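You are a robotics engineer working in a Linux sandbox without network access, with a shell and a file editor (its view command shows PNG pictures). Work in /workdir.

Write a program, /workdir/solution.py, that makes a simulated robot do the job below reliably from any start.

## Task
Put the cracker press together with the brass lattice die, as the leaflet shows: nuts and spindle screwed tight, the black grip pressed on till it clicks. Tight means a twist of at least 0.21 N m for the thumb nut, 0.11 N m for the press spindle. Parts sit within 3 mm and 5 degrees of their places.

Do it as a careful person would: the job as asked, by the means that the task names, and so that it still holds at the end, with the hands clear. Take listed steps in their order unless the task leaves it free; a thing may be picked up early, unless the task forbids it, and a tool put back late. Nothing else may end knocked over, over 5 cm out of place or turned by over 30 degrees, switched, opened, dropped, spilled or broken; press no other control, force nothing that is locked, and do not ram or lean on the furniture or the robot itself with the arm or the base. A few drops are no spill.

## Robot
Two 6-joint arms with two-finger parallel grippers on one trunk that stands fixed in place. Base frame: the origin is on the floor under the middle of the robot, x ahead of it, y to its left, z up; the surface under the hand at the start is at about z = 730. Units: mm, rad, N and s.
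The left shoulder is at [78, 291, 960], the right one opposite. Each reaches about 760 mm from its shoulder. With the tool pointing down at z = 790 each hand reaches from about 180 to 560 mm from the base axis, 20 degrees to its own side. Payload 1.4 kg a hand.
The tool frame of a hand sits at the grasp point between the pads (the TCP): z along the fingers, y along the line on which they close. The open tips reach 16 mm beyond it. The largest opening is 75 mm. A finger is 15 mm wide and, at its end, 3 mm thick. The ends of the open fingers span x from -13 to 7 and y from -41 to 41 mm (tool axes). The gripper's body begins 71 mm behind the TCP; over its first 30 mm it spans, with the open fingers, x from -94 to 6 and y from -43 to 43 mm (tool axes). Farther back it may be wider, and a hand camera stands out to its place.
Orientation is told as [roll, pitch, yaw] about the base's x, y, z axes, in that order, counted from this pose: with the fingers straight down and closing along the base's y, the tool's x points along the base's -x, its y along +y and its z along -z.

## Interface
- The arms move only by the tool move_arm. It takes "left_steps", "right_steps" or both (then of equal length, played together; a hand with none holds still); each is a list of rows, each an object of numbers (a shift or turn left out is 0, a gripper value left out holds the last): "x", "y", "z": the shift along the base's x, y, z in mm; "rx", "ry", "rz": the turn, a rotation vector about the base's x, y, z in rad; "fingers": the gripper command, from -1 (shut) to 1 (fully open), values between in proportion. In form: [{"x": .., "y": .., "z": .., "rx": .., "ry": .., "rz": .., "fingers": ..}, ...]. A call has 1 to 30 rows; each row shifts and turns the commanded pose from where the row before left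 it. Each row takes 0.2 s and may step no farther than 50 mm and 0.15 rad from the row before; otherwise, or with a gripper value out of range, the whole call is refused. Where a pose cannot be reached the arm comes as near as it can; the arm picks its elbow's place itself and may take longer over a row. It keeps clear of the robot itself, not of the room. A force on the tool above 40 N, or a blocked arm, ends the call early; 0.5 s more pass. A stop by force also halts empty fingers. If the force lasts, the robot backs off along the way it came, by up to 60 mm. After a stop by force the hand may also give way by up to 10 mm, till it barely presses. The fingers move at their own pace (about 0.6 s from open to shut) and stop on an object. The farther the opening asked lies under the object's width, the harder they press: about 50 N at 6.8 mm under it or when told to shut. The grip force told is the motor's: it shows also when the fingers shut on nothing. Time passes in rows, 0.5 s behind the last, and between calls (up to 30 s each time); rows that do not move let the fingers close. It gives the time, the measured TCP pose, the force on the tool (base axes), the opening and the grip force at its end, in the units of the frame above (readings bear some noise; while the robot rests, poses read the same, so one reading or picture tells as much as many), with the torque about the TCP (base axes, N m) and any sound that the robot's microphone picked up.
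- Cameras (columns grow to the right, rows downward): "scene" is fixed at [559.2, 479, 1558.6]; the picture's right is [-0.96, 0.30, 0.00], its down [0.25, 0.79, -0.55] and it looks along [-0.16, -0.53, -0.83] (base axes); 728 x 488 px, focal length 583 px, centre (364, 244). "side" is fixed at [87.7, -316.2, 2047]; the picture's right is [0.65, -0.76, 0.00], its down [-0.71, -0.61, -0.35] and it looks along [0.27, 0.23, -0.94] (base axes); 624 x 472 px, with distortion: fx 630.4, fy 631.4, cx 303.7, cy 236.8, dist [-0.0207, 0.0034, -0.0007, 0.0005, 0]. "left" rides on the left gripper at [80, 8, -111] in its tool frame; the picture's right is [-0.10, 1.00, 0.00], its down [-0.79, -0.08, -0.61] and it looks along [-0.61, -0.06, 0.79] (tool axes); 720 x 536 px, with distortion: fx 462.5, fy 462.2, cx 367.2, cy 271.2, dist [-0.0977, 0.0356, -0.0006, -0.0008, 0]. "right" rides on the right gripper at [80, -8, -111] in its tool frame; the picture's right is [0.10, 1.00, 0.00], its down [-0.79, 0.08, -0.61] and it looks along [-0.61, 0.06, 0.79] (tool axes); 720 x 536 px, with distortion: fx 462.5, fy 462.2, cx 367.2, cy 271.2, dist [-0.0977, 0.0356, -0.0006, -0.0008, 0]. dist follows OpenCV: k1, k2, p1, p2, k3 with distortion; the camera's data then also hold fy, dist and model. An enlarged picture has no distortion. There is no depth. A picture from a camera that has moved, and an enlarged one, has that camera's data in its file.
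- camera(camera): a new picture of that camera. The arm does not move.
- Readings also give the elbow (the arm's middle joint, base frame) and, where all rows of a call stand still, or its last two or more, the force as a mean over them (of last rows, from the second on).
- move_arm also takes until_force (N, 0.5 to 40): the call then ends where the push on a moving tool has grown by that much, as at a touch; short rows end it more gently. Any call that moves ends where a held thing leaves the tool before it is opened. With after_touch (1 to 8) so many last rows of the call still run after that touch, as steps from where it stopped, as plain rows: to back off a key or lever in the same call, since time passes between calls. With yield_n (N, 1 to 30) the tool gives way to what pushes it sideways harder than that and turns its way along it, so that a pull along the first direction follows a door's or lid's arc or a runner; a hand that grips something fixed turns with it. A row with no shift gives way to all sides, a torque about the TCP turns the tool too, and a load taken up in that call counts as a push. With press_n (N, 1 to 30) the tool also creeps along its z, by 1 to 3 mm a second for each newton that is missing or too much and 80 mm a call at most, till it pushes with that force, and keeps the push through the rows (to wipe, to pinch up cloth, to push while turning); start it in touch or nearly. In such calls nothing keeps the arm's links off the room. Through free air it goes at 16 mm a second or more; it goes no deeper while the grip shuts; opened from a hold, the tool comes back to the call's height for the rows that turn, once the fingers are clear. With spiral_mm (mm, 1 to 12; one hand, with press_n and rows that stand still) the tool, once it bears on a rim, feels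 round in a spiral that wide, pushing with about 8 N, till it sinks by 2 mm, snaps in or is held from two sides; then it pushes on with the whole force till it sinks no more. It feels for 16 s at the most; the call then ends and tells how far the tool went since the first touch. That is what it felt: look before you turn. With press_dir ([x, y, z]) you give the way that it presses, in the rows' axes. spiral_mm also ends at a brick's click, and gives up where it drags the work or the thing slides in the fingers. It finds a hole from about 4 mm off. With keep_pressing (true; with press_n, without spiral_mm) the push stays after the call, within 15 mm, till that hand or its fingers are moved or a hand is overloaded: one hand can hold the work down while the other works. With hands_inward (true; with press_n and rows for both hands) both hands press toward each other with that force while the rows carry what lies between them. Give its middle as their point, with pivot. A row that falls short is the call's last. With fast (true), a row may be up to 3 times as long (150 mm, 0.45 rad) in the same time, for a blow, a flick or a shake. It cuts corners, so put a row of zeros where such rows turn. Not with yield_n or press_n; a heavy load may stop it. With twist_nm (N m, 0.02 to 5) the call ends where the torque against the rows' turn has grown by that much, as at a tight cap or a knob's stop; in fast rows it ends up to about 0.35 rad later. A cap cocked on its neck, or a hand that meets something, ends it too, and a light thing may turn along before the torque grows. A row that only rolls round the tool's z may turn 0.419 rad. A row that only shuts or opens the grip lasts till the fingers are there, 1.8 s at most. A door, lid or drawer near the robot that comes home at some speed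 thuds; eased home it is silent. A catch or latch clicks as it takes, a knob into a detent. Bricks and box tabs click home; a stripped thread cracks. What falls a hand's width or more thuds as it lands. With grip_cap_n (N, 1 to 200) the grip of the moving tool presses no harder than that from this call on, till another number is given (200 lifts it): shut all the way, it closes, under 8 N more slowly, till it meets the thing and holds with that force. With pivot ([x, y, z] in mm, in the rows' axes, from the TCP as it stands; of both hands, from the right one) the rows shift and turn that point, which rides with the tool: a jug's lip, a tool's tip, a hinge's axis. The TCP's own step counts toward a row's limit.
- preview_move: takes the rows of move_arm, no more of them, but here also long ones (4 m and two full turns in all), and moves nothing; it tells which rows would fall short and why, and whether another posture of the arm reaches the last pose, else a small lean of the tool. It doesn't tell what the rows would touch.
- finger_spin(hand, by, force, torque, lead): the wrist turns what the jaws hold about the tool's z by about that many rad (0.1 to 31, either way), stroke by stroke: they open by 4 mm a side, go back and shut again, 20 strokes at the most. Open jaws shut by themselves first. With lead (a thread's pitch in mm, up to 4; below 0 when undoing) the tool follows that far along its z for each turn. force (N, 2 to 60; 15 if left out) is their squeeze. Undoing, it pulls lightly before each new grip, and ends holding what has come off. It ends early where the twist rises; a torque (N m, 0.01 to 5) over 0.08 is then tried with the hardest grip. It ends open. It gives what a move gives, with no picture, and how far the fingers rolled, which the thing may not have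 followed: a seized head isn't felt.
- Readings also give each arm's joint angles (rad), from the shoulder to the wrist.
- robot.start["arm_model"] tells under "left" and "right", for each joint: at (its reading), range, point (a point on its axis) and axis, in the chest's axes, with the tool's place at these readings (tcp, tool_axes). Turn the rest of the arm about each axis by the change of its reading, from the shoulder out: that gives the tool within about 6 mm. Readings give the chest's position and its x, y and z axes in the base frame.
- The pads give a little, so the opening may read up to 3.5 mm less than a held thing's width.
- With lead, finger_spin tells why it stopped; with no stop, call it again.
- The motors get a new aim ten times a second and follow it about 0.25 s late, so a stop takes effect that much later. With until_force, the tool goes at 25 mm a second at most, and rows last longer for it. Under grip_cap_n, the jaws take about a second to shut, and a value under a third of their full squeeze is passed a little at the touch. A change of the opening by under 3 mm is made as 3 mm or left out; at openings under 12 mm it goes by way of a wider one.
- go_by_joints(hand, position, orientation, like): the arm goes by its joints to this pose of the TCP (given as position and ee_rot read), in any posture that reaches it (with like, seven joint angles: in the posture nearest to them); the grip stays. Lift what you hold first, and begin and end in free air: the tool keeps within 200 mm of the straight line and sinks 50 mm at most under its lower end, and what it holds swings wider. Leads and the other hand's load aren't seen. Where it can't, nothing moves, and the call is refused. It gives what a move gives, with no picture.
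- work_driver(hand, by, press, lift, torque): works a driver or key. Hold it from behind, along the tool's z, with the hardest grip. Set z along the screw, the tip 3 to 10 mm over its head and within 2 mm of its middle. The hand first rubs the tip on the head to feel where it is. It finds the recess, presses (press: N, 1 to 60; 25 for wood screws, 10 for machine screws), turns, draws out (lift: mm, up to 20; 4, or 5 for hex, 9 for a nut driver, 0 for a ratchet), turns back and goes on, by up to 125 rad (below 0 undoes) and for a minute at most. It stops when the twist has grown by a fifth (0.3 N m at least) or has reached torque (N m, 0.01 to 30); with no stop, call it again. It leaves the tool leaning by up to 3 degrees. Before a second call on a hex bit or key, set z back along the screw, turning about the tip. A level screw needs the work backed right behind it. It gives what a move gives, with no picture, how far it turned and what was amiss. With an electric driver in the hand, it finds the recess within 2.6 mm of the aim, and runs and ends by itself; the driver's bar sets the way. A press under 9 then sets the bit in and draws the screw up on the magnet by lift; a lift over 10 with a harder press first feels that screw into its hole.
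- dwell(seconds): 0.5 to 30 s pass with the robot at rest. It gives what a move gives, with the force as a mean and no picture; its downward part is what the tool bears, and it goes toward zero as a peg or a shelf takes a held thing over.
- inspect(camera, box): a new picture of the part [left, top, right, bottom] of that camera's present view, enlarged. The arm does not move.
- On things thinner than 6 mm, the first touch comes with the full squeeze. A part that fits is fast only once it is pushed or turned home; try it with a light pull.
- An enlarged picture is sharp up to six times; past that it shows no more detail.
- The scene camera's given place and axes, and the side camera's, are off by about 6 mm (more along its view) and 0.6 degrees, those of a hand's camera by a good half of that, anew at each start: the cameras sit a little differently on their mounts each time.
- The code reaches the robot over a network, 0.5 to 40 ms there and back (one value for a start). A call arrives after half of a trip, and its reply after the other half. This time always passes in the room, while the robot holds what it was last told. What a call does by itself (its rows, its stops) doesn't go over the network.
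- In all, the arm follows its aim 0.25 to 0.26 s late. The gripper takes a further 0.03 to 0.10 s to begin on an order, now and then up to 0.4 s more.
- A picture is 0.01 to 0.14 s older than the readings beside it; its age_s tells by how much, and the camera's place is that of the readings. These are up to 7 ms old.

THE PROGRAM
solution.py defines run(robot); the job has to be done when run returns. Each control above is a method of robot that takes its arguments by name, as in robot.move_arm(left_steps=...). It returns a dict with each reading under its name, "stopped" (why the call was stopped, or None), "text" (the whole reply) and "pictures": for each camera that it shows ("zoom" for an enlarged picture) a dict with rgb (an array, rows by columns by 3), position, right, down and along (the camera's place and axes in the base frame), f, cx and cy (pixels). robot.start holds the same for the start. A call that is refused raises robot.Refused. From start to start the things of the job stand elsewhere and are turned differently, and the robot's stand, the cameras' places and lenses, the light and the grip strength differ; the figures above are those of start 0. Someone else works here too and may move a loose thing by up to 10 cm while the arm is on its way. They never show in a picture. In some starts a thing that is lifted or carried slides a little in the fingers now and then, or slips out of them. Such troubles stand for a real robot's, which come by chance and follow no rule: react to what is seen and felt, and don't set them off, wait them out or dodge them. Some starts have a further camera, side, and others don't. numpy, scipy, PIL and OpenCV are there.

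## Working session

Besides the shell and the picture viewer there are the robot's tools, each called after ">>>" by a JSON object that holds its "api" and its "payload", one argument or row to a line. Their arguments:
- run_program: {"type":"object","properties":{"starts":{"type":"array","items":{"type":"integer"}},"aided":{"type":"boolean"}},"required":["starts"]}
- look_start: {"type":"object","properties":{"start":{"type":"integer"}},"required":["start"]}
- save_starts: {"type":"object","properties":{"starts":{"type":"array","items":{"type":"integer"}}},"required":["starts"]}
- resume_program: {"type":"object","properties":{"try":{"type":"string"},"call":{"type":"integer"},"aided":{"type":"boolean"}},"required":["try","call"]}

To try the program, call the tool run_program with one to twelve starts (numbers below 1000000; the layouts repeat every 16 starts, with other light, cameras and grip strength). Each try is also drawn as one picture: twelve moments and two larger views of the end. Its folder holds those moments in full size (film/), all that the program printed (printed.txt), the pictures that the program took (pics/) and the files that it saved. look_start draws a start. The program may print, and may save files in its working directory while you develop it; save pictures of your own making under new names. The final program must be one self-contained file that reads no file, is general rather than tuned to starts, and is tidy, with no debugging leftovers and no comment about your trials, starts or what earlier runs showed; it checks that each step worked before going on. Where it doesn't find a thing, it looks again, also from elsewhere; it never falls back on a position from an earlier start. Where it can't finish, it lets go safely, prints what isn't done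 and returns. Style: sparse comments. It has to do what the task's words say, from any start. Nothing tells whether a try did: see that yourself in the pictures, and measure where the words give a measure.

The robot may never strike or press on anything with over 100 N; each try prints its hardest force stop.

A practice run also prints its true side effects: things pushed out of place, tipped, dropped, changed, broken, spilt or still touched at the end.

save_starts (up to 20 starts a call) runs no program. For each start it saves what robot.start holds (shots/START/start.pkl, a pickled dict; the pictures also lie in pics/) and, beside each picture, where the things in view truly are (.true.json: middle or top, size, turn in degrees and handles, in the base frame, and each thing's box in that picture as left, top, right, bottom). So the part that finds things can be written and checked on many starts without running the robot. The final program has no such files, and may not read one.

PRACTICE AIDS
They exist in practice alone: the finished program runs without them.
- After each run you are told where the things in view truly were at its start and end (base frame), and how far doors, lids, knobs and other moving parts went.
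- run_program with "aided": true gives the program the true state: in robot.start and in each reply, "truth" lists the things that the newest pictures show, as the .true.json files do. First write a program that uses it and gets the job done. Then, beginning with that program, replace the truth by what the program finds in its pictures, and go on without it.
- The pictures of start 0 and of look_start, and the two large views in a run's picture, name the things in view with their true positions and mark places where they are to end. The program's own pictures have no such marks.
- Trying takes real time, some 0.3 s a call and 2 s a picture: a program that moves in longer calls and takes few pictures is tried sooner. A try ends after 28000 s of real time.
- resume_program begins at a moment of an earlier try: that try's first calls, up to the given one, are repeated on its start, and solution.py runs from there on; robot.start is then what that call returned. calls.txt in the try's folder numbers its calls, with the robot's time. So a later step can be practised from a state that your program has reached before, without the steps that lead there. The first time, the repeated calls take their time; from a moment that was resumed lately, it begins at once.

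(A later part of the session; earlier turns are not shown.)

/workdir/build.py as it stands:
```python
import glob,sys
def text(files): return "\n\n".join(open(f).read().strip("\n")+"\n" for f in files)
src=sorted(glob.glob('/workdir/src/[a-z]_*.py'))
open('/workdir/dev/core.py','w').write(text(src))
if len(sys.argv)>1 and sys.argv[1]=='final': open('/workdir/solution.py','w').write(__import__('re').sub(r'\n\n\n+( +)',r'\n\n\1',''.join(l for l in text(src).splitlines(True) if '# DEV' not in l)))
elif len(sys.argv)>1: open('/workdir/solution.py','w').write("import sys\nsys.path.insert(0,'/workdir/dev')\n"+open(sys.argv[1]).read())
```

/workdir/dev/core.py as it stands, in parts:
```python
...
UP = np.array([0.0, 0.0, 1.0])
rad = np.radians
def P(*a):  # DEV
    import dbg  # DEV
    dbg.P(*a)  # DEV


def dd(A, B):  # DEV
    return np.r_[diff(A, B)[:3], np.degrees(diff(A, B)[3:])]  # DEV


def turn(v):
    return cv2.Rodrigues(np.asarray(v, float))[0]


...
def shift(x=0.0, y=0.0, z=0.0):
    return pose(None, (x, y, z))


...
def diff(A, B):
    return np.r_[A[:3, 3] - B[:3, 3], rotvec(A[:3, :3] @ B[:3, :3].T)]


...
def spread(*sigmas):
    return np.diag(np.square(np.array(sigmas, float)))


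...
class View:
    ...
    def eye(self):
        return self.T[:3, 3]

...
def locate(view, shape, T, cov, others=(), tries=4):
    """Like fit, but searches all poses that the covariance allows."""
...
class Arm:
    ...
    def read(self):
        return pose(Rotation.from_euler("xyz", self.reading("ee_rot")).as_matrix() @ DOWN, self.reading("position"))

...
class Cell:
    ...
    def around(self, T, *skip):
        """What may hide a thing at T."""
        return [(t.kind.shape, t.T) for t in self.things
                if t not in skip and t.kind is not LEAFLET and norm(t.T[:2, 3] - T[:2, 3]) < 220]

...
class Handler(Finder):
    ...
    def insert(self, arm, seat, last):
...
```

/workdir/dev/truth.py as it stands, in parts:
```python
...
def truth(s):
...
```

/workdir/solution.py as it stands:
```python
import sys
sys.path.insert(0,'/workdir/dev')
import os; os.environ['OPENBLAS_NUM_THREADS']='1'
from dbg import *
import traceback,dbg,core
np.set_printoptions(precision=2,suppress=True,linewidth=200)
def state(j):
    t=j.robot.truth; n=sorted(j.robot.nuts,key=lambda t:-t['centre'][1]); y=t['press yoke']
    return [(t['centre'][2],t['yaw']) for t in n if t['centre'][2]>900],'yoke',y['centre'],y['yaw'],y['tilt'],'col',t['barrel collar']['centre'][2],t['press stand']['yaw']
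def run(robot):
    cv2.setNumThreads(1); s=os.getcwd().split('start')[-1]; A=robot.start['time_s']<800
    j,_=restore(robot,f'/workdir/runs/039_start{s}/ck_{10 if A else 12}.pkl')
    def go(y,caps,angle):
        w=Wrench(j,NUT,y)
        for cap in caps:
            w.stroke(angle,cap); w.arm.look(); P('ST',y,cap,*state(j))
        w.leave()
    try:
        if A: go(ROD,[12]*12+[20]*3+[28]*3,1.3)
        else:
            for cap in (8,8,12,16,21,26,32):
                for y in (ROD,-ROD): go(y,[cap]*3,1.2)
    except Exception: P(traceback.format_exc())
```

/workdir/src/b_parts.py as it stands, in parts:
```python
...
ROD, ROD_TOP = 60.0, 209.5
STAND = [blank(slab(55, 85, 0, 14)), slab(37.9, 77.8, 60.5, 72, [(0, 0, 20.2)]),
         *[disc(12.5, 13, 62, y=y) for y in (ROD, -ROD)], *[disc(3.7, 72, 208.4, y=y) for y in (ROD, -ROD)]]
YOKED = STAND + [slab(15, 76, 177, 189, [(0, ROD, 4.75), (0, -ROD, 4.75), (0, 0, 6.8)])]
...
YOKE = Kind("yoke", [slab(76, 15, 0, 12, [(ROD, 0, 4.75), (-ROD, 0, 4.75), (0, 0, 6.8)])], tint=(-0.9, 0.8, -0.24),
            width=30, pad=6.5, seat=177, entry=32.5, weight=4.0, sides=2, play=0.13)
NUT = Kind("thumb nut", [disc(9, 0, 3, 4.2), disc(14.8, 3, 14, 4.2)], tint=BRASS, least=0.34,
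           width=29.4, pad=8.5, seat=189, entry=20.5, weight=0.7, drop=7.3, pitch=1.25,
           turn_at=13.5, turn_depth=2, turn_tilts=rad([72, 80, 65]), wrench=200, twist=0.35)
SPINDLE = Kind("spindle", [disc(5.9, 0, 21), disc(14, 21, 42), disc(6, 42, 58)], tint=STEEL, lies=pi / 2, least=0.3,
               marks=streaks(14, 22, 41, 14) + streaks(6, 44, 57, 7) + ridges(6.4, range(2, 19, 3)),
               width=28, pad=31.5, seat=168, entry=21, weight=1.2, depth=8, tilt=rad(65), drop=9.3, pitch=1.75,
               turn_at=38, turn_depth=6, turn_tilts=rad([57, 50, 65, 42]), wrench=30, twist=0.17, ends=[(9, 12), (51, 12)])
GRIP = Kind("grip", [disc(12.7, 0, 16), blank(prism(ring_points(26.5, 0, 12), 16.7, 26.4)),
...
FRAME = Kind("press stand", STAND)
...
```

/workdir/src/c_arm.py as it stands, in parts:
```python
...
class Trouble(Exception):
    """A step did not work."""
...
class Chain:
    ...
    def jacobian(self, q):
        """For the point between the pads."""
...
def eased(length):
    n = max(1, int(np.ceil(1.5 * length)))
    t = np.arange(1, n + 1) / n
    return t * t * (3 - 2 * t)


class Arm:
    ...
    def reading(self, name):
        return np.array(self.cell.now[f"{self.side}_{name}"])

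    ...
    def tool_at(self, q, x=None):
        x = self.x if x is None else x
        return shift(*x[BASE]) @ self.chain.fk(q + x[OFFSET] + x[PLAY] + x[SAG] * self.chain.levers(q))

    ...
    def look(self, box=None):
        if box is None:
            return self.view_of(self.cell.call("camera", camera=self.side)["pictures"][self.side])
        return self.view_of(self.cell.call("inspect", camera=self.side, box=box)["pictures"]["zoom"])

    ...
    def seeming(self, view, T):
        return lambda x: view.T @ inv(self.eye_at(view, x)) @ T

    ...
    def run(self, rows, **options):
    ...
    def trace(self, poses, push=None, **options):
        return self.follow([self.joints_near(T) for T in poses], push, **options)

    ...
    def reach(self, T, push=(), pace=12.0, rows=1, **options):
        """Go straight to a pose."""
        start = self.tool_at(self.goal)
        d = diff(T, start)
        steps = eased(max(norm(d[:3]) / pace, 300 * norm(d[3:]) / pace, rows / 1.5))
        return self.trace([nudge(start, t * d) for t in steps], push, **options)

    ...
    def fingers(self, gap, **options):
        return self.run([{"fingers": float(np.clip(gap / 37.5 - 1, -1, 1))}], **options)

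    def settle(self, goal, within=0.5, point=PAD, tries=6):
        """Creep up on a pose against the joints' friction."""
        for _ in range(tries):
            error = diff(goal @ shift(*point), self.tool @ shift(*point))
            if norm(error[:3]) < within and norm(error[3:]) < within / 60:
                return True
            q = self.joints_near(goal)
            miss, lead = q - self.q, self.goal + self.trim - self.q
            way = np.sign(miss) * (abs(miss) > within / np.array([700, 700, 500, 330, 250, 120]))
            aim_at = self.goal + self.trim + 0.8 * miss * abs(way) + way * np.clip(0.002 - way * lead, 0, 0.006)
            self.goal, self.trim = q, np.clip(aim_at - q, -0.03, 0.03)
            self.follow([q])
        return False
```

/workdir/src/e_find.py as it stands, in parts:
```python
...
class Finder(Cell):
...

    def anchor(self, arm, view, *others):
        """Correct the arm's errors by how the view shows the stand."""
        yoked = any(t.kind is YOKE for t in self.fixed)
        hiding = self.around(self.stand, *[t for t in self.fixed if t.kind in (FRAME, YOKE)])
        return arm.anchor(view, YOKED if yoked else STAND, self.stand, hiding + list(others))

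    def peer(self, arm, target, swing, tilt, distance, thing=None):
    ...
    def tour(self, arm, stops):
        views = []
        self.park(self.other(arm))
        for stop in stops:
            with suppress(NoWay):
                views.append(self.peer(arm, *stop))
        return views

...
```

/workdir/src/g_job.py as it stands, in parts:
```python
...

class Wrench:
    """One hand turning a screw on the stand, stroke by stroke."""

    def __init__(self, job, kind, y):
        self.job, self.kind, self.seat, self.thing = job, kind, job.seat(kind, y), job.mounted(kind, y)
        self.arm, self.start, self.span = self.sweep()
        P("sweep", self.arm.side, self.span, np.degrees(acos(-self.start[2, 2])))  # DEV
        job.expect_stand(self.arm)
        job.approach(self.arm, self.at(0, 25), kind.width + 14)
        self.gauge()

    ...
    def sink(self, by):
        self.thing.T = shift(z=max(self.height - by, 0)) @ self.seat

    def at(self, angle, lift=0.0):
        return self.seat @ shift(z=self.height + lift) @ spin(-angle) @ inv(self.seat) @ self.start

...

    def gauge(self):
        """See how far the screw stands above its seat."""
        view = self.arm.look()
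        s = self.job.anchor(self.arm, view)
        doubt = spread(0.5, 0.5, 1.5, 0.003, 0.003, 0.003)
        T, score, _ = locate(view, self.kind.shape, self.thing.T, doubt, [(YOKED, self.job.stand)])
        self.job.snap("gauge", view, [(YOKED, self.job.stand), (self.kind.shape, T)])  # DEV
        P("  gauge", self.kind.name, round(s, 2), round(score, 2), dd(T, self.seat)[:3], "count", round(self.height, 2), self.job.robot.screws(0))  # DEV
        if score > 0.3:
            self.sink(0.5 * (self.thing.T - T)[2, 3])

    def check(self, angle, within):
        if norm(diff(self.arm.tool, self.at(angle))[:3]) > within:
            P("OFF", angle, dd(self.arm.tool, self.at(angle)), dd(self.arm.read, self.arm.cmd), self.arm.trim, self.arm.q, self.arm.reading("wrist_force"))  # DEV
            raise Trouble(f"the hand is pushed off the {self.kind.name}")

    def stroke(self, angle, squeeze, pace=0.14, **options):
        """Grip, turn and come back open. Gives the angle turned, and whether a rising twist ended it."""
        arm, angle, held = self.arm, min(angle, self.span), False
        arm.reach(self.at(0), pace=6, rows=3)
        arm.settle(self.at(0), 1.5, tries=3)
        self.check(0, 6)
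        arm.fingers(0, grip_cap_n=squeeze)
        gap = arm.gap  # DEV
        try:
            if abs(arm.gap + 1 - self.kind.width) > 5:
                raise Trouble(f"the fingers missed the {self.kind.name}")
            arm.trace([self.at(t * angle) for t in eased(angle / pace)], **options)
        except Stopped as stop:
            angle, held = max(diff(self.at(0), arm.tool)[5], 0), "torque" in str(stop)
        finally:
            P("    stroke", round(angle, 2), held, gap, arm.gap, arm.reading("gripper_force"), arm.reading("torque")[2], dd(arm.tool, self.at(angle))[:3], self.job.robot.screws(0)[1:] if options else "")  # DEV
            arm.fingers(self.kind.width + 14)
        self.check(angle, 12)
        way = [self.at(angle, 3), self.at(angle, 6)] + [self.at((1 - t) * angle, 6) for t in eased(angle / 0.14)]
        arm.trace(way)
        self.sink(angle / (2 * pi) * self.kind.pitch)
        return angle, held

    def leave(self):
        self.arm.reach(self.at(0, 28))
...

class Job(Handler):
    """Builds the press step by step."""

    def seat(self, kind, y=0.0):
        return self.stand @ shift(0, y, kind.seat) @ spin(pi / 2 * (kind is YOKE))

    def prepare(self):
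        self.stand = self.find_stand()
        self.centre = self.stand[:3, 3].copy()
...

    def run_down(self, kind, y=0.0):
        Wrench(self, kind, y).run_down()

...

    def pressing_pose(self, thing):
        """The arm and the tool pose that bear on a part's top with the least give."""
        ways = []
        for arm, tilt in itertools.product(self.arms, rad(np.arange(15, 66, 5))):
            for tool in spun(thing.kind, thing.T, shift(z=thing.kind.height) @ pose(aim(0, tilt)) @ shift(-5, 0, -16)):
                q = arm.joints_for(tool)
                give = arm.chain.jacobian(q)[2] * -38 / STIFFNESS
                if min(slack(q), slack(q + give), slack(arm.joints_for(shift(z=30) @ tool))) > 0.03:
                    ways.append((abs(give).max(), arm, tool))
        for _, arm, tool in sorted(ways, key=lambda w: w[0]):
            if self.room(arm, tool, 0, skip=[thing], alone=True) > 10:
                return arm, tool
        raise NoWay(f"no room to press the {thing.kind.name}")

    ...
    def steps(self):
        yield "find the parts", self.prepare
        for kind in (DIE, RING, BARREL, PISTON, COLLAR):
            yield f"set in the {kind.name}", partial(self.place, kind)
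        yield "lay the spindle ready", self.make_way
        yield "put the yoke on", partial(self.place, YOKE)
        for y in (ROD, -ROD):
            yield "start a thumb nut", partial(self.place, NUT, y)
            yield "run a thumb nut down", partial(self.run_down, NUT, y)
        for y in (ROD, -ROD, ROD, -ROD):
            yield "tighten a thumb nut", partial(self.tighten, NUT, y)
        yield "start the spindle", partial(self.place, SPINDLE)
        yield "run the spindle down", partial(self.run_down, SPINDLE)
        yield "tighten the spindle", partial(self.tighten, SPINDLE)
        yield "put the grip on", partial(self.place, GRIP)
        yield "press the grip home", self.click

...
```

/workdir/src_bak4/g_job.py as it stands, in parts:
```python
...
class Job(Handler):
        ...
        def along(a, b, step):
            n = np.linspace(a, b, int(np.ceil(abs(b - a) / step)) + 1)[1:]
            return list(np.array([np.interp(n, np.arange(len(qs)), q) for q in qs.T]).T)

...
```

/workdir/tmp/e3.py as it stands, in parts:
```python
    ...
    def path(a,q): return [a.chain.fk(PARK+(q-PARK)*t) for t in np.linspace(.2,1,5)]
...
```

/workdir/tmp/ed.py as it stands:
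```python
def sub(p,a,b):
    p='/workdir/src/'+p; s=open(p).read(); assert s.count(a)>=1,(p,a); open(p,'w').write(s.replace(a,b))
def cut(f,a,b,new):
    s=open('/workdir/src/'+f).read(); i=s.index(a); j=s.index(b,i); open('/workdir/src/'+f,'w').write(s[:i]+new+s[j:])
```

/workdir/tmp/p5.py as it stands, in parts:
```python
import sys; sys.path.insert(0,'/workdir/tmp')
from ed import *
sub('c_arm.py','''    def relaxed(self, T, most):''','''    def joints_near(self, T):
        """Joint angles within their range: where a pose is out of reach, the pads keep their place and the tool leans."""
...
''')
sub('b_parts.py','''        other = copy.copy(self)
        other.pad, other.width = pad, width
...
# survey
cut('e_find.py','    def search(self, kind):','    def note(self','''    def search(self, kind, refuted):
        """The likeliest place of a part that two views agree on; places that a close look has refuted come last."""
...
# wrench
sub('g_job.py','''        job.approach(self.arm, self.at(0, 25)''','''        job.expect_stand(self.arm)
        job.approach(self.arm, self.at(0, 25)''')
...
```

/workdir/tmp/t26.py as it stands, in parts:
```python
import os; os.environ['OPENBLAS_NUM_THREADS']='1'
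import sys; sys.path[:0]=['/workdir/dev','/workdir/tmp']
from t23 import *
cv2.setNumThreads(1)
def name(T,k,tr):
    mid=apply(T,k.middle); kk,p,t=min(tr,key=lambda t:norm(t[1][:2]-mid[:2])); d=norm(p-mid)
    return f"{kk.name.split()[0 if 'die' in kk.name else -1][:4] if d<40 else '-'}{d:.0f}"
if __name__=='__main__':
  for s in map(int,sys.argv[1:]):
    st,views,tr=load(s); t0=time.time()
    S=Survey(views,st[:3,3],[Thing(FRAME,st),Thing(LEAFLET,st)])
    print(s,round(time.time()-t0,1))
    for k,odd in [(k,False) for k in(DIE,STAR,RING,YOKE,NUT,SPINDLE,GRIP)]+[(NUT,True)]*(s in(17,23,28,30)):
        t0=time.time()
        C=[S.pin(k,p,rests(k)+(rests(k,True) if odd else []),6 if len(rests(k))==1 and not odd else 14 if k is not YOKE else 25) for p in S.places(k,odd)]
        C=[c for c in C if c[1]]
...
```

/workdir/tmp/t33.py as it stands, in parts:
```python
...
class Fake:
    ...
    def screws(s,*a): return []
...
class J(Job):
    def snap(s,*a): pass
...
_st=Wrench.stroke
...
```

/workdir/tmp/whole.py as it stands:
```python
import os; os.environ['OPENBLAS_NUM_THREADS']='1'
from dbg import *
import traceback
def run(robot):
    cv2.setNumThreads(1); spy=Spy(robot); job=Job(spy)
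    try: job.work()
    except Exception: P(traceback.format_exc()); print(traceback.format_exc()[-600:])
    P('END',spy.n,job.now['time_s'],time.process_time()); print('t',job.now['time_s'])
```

```bash
cd /workdir; cp -r src src_bak5; cat tmp/ed.py; cat > tmp/p6.py <<'E'
import sys; sys.path.insert(0,'/workdir/tmp')
from ed import *
A,B,G='c_arm.py','b_parts.py','g_job.py'
sub(A,'''            miss, lead = q - self.q, self.goal + self.trim - self.q
''','''            J = np.diag([1, 1, 1, 200, 200, 200]) @ self.chain.jacobian(q)
            damped = np.linalg.solve(J.T @ J + 45 ** 2 * np.eye(6), J.T @ J)
            miss, lead = damped @ (q - self.q), damped @ (self.goal + self.trim - self.q)
''')
sub(A,'''            aim_at = self.goal + self.trim + 0.8 * miss * abs(way) + way * np.clip(0.002 - way * lead, 0, 0.006)
            self.goal, self.trim = q, np.clip(aim_at - q, -0.03, 0.03)
''','''            trim = self.goal + self.trim - q + 0.8 * miss * abs(way) + way * np.clip(0.002 - way * lead, 0, 0.006)
            self.goal, self.trim = q, trim * 0.03 / max(*abs(trim), 0.03)
''')
sub(A,'''        return self.run([{"fingers": float(np.clip(gap / 37.5 - 1, -1, 1))}], **options)
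''','''        with suppress(NoWay):
            self.run([{"fingers": float(np.clip(gap / 37.5 - 1, -1, 1))}], **options)
''')
sub(B,', wrench=200, twist=0.35)',')')
sub(B,' wrench=30, twist=0.17,','')
cut(G,'    def gauge(self):','class Job(Handler):','''    def gauge(self):
        """See how far the screw stands above its seat."""
        view = self.arm.look()
        self.job.anchor(self.arm, view)
        doubt = spread(0.5, 0.5, 1.5, 0.003, 0.003, 0.003)
        T, score, _ = locate(view, self.kind.shape, self.thing.T, doubt, [(YOKED, self.job.stand)])
        self.job.snap("gauge", view, [(YOKED, self.job.stand), (self.kind.shape, T)])  # DEV
        P("  gauge", self.kind.name, round(score, 2), dd(T, self.seat)[:3], "count", round(self.height, 2), self.job.robot.screws(0))  # DEV
        seen = T[2, 3] - self.seat[2, 3] if score > 0.3 else self.height
        self.sink(0.5 * (self.height - seen))
        return seen

    def check(self, angle, within):
        if norm(diff(self.arm.tool, self.at(angle))[:3]) > within:
            P("OFF", angle, dd(self.arm.tool, self.at(angle)), dd(self.arm.read, self.arm.cmd), self.arm.trim, self.arm.q, self.arm.reading("wrist_force"))  # DEV
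            raise Trouble(f"the hand is pushed off the {self.kind.name}")

    def grip(self, squeeze):
        self.arm.reach(self.at(0), pace=6, rows=3)
        self.arm.settle(self.at(0), 1.5, tries=3)
        self.check(0, 6)
        P("    grip", dd(self.arm.tool, self.at(0))[:3])  # DEV
        self.arm.fingers(0, grip_cap_n=squeeze)
        if abs(self.arm.gap + 1 - self.kind.width) > 5:
            raise Trouble(f"the fingers missed the {self.kind.name}")

    def swing_back(self, angle):
        self.arm.fingers(self.kind.width + 14)
        self.check(angle, 12)
        self.arm.trace([self.at(angle, 3), self.at(angle, 6)] + [self.at((1 - t) * angle, 6) for t in eased(angle / 0.14)])

    def leave(self):
        self.arm.fingers(self.kind.width + 14)
        self.arm.reach(shift(z=25) @ self.arm.tool_at(self.arm.goal))

    def wind(self, depth):
        """Turn with a light grip by as much as takes the screw so far down. Gives how high it is then seen."""
        angle = 2 * pi * depth / self.kind.pitch
        strokes = int(angle / self.span) + 1
        for _ in range(strokes):
            self.grip(LIGHT)
            self.arm.trace([self.at(t * angle / strokes) for t in eased(angle / strokes / 0.14)])
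            P("    stroke", round(angle / strokes, 2), self.arm.gap, self.arm.reading("gripper_force"), self.arm.reading("torque")[2], dd(self.arm.tool, self.at(angle / strokes))[:3])  # DEV
            self.swing_back(angle / strokes)
            self.sink(depth / strokes)
        return self.gauge()

    def run_down(self):
        """Stop just short of the seat, so that the yoke stays level."""
        for _ in range(4 + int(1.5 * self.height / self.kind.pitch)):
            if self.height < 0.4:
                return
            self.wind(min(self.height - 0.25, self.kind.pitch))
        raise Trouble(f"the {self.kind.name} does not run down")

    def snug(self):
        """Go on until the screw is seen to stay down while the fingers slide round it for a whole turn."""
        seen = self.wind(self.height + 0.6)
        for _ in range(6):
            before, seen = seen, self.wind(self.kind.pitch)
            if before - seen < 0.45 * self.kind.pitch and seen < 2:
                return
        raise Trouble(f"the {self.kind.name} does not come to its seat")

    def drag(self):
        """How far the stand has turned along with the screw."""
        stand, view = self.job.stand, self.arm.look()
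        mode = 0.07 * np.r_[np.cross(UP, (stand - self.seat)[:3, 3]), UP]
        doubt = self.arm.doubt(self.arm.seeming(view, stand)) + np.outer(mode, mode) + spread(1.5, 1.5, 0, 0, 0, 0)
        T, score, _ = locate(view, YOKED, stand, doubt, self.job.on_stand())
        self.note = round(score, 2), dd(T, stand)[[0, 1, 5]]  # DEV
        return -diff(T, stand)[5] * (score > 0.35)

    def tighten(self):
        """Turn on with a firm grip until the pads slip, or until the twist is such that it takes the stand along."""
        angles = np.arange(0.16, self.span, 0.16)
        self.arm.reach(self.at(0), pace=6, rows=3)  # DEV
        self.arm.settle(self.at(0), 1.5, tries=3)  # DEV
        base = [(self.arm.trace([self.at(a - 0.08), self.at(a)]), self.arm.reading("torque")[2])[1] for a in angles]  # DEV
        self.swing_back(angles[-1])  # DEV
        for _ in range(int(2 / angles[-1]) + 1):
            self.grip(FIRM)
            for angle in angles:
                self.arm.trace([self.at(angle - 0.08), self.at(angle)])
                self.check(angle, 12)
                drag = self.drag()
                P("    piece", round(angle, 2), self.arm.gap, self.arm.reading("gripper_force"), round(self.arm.reading("torque")[2] - base[list(angles).index(angle)], 2), round(base[list(angles).index(angle)], 2), *self.note, self.job.robot.truth.get("press stand", {}).get("yaw"), self.job.robot.screws(0)[1:])  # DEV
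                if drag > rad(5):
                    return
            self.swing_back(angles[-1])
        if any("crack" in sound for sound in self.job.heard):
            raise Trouble(f"the {self.kind.name} has stripped its thread")


''')
sub(G,'''

class Wrench:''','''
# Grip forces (N). On a screw the pads slip at 0.01 to 0.015 N m a newton, which sets the twist.
LIGHT, FIRM = 12, 34


class Wrench:''')
cut(G,'    def run_down(self, kind, y=0.0):','    def pressing_pose','''    def screw(self, kind, y, *stages):
        wrench = Wrench(self, kind, y)
        for stage in stages:
            stage(wrench)
        wrench.leave()

''')
cut(G,'''            yield "run a thumb nut down"''','''        yield "put the grip on"''','''            yield "run a thumb nut down", partial(self.screw, NUT, y, Wrench.run_down)
        yield "snug a thumb nut", partial(self.screw, NUT, -ROD, Wrench.snug)
        for y in (ROD, -ROD):
            yield "tighten a thumb nut", partial(self.screw, NUT, y, Wrench.snug, Wrench.tighten)
        yield "start the spindle", partial(self.place, SPINDLE)
        yield "screw the spindle tight", partial(self.screw, SPINDLE, 0, Wrench.run_down, Wrench.snug, Wrench.tighten)
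''')
sub('e_find.py','''    def anchor(self, arm, view, *others):
        """Correct the arm's errors by how the view shows the stand."""
        yoked = any(t.kind is YOKE for t in self.fixed)
        hiding = self.around(self.stand, *[t for t in self.fixed if t.kind in (FRAME, YOKE)])
        return arm.anchor(view, YOKED if yoked else STAND, self.stand, hiding + list(others))
''','''    def on_stand(self):
        return self.around(self.stand, *[t for t in self.fixed if t.kind in (FRAME, YOKE)])

    def anchor(self, arm, view, *others):
        """Correct the arm's errors by how the view shows the stand."""
        yoked = any(t.kind is YOKE for t in self.fixed)
        return arm.anchor(view, YOKED if yoked else STAND, self.stand, self.on_stand() + list(others))
''')
E
python3 tmp/p6.py && python3 build.py && sed -n 1,14p src/g_job.py; cat tmp/t33.py | head -70; grep -n -A8 "screws" dev/*.py | grep -v core | head -20
```

```text
def sub(p,a,b):
    p='/workdir/src/'+p; s=open(p).read(); assert s.count(a)>=1,(p,a); open(p,'w').write(s.replace(a,b))
def cut(f,a,b,new):
    s=open('/workdir/src/'+f).read(); i=s.index(a); j=s.index(b,i); open('/workdir/src/'+f,'w').write(s[:i]+new+s[j:])
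# ---------------------------------------------------------------- the job

# Grip forces (N). On a screw the pads slip at 0.01 to 0.015 N m a newton, which sets the twist.
LIGHT, FIRM = 12, 34


class Wrench:
    """One hand turning a screw on the stand, stroke by stroke."""

    def __init__(self, job, kind, y):
        self.job, self.kind, self.seat, self.thing = job, kind, job.seat(kind, y), job.mounted(kind, y)
        self.arm, self.start, self.span = self.sweep()
        P("sweep", self.arm.side, self.span, np.degrees(acos(-self.start[2, 2])))  # DEV
        job.expect_stand(self.arm)
from t26 import *
import dbg,core
dbg.P=lambda *a:0
class Fake:
    def __init__(s,st):
        s.start=pickle.load(open(f'/workdir/shots/{st%16}/start.pkl','rb')); s.n=0; s.t=0; s.bad=0
    Refused=KeyError
    def screws(s,*a): return []
    def move_arm(s,**k):
        out={'stopped':None}
        for a in s.job.arms:
            rows=k.get(a.side+'_steps')
            if not rows: continue
            T=getattr(a,'sent',a.read)
            for r in rows:
                T=nudge(T,np.array([r.get(x,0) for x in 'x y z rx ry rz'.split()])); s.t+=.2
                if slack(a.chain.ik(T))<-0.005: s.bad+=1
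                if 'fingers' in r: out[a.side+'_finger_gap']=max((r['fingers']+1)*37.5,s.width if r['fingers']<-.99 else 0)
            a.sent=T; T=a.chain.fk(a.goal); out[a.side+'_position']=T[:3,3]; out[a.side+'_joint angles']=np.insert(a.goal,2,0); out[a.side+'_ee_rot']=Rotation.from_matrix(T[:3,:3]@DOWN).as_euler('xyz'); s.t+=.5
        return out
class J(Job):
    def snap(s,*a): pass
    def stash(s,*a): pass
    def mark(s,*a): pass
    def grasp(s,arm,t,tool): s.robot.width=t.kind.width; super().grasp(arm,t,tool)
    def shunt(s,*a): print('[shunt',end='] '); return super().shunt(*a)
    def call(s,n,**k):
        r=super().call(n,**k); s.heard.append('snap'); return r
    def face(s,arm,target,heading,tilt,distance,thing=None):
        super().face(arm,target,heading,tilt,distance,thing); T=arm.tool
        if 0: print('[watch',np.degrees([atan2(T[1,2],T[0,2]),acos(-T[2,2])]).round(),round(norm(apply(T,CAMERA)-target)),end='] ')
        if thing and s.sight(thing,apply(T,CAMERA))<.9: print('[sight',thing.kind.name,round(s.sight(thing,apply(T,CAMERA)),2),end='] ')
    def tour(s,arm,stops):
        v=super().tour(arm,stops)
        if len(v)<len(stops): print('[views',len(v),len(stops),end='] ')
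        return v
_st=Wrench.stroke
def stroke(w,*a,**k):
    w.job.robot.width=w.kind.width; r=_st(w,*a,**k); return (.1,True) if k else r
Wrench.stroke=stroke
_sw=Wrench.sweep
def sweep(w):
    r=_sw(w)
    if r[2]<1.8 or abs(acos(-r[1][2,2])-w.kind.turn_tilts[0])>.01: print('[sweep',w.kind.name[-3:],r[0].side,round(r[2],1),round(np.degrees(acos(-r[1][2,2]))),end='] ')
    return r
Wrench.sweep=sweep
def gbj(s,hand,**k):
    a=s.job.arms[hand=='right']; a.sent=a.read; return {'stopped':None}
Fake.go_by_joints=gbj
REAL=bool(os.environ.get('REAL'))
_loc,_pin=core.locate,Survey.pin
def loc(v,sh,T,cov,*a,**k):
    if REAL: _loc(v,sh,T,cov,*a,**k)
    return T,1,cov
def pin(s,k,poses,r):
    if REAL: _pin(s,k,poses,r)
    return Thing(k,poses[0],1)
core.locate=loc; Survey.pin=pin
if not REAL:
    Survey.__init__=lambda *a:None; Arm.learn=lambda *a:1; Arm.doubt=lambda *a:0; Job.missed=lambda *a:False
def camera(s,camera):
    a=s.job.arms[camera=='right']; p=dict(s.start['pictures'][camera]); T=a.read@s.on[camera]
    p.update(position=T[:3,3],right=T[:3,0],down=T[:3,1],along=T[:3,2]); s.t+=.1; return {'pictures':{camera:p}}
Fake.camera=camera
def mk(s,seed=0):
    rng=np.random.default_rng(s+100*seed); (x0,y0),L,_=truth(s); f=Fake(s); j=J(f); f.job=j; f.on={a.side:inv(a.read)@View(f.start['pictures'][a.side]).T for a in j.arms}
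    e=np.r_[rng.normal(0,6,2),0]; st=shift(*e)@shift(x0,y0,742); j.stand=st; j.centre=st[:3,3]; j.fixed=[Thing(FRAME,st),Thing(LEAFLET,st)]
    for a in j.arms: a.x[OFFSET]=rng.normal(0,1,6)*ERROR_SIZE[OFFSET]; a.x[BASE]=e
    j.loose=[Thing(KN[t['name']],shift(*e)@truepose({'yaw':0,'tilt':0,**t})) for t in L if t['name'] in KN]+[Thing(SOCKET,st@shift(82,-151))]
    if s>=16:
--
--
dev/dbg.py:110:def _screws(s,seat):
dev/dbg.py-111-    out=[]
dev/dbg.py-112-    if 'press yoke' in s.truth:
dev/dbg.py-113-        y=s.truth['press yoke']; out.append(('yoke',y['centre'][2],y.get('tilt')))
dev/dbg.py-114-        out+=[(t['centre'][2],t.get('yaw'),t.get('tilt')) for t in sorted(getattr(s,'nuts',[]),key=lambda t:-t['centre'][1]) if t['centre'][2]>900]
dev/dbg.py-115-        t=s.truth.get('press spindle')
dev/dbg.py-116-        if t and t['centre'][2]>900: out.append(('sp',t['centre'][2],t.get('yaw'),t.get('tilt')))
dev/dbg.py-117-    return out
dev/dbg.py:118:Spy.screws=_screws
dev/dbg.py-119-def retone(v):
dev/dbg.py-120-    for k in ('tone','grain'): v.__dict__.pop(k,None)
dev/dbg.py-121-    return v
dev/dbg.py-122-def slim(view):
dev/dbg.py-123-    v=view.lean(); v.rgb=cv2.imencode('.jpg',v.rgb,[1,95])[1]; v.covers=[(v.gap,v.covers[0][1]),(75,v.covers[1][1])]; return v
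dev/dbg.py-124-def fat(v):
dev/dbg.py-125-    v.rgb=cv2.imdecode(v.rgb,1); v.covers=[(hand_shape(g),T) for g,T in v.covers]; return v
dev/dbg.py-126-def stash(name,stand,fixed,loose,views): keep(name,(stand,fixed,loose,[slim(v) for v in views]))
```

```bash
cd /workdir; python3 - <<'E'
s=open('tmp/t33.py').read()
a=s.index('_st=Wrench.stroke'); b=s.index('_sw=Wrench.sweep')
s=s[:a]+'''_st=Wrench.grip
def grip(w,*a):
    w.job.robot.width=w.kind.width; return _st(w,*a)
Wrench.grip=grip
Fake.truth={}
'''+s[b:]
open('tmp/t33.py','w').write(s)
E
nproc; cd tmp; for s in 35 37 39; do timeout 550 python3 t33.py $s > o$s.txt 2>&1 & done; wait; tail -n 3 o35.txt o37.txt o39.txt | cut -c1-400
```

```text
2
==> o35.txt <==
35 2 cpu 40 sim 1414

==> o37.txt <==
37 2 cpu 41 sim 1435

==> o39.txt <==
39 2 cpu 40 sim 1441
```

```bash
cd /workdir; python3 build.py tmp/whole.py
```

```text
(no output)
```

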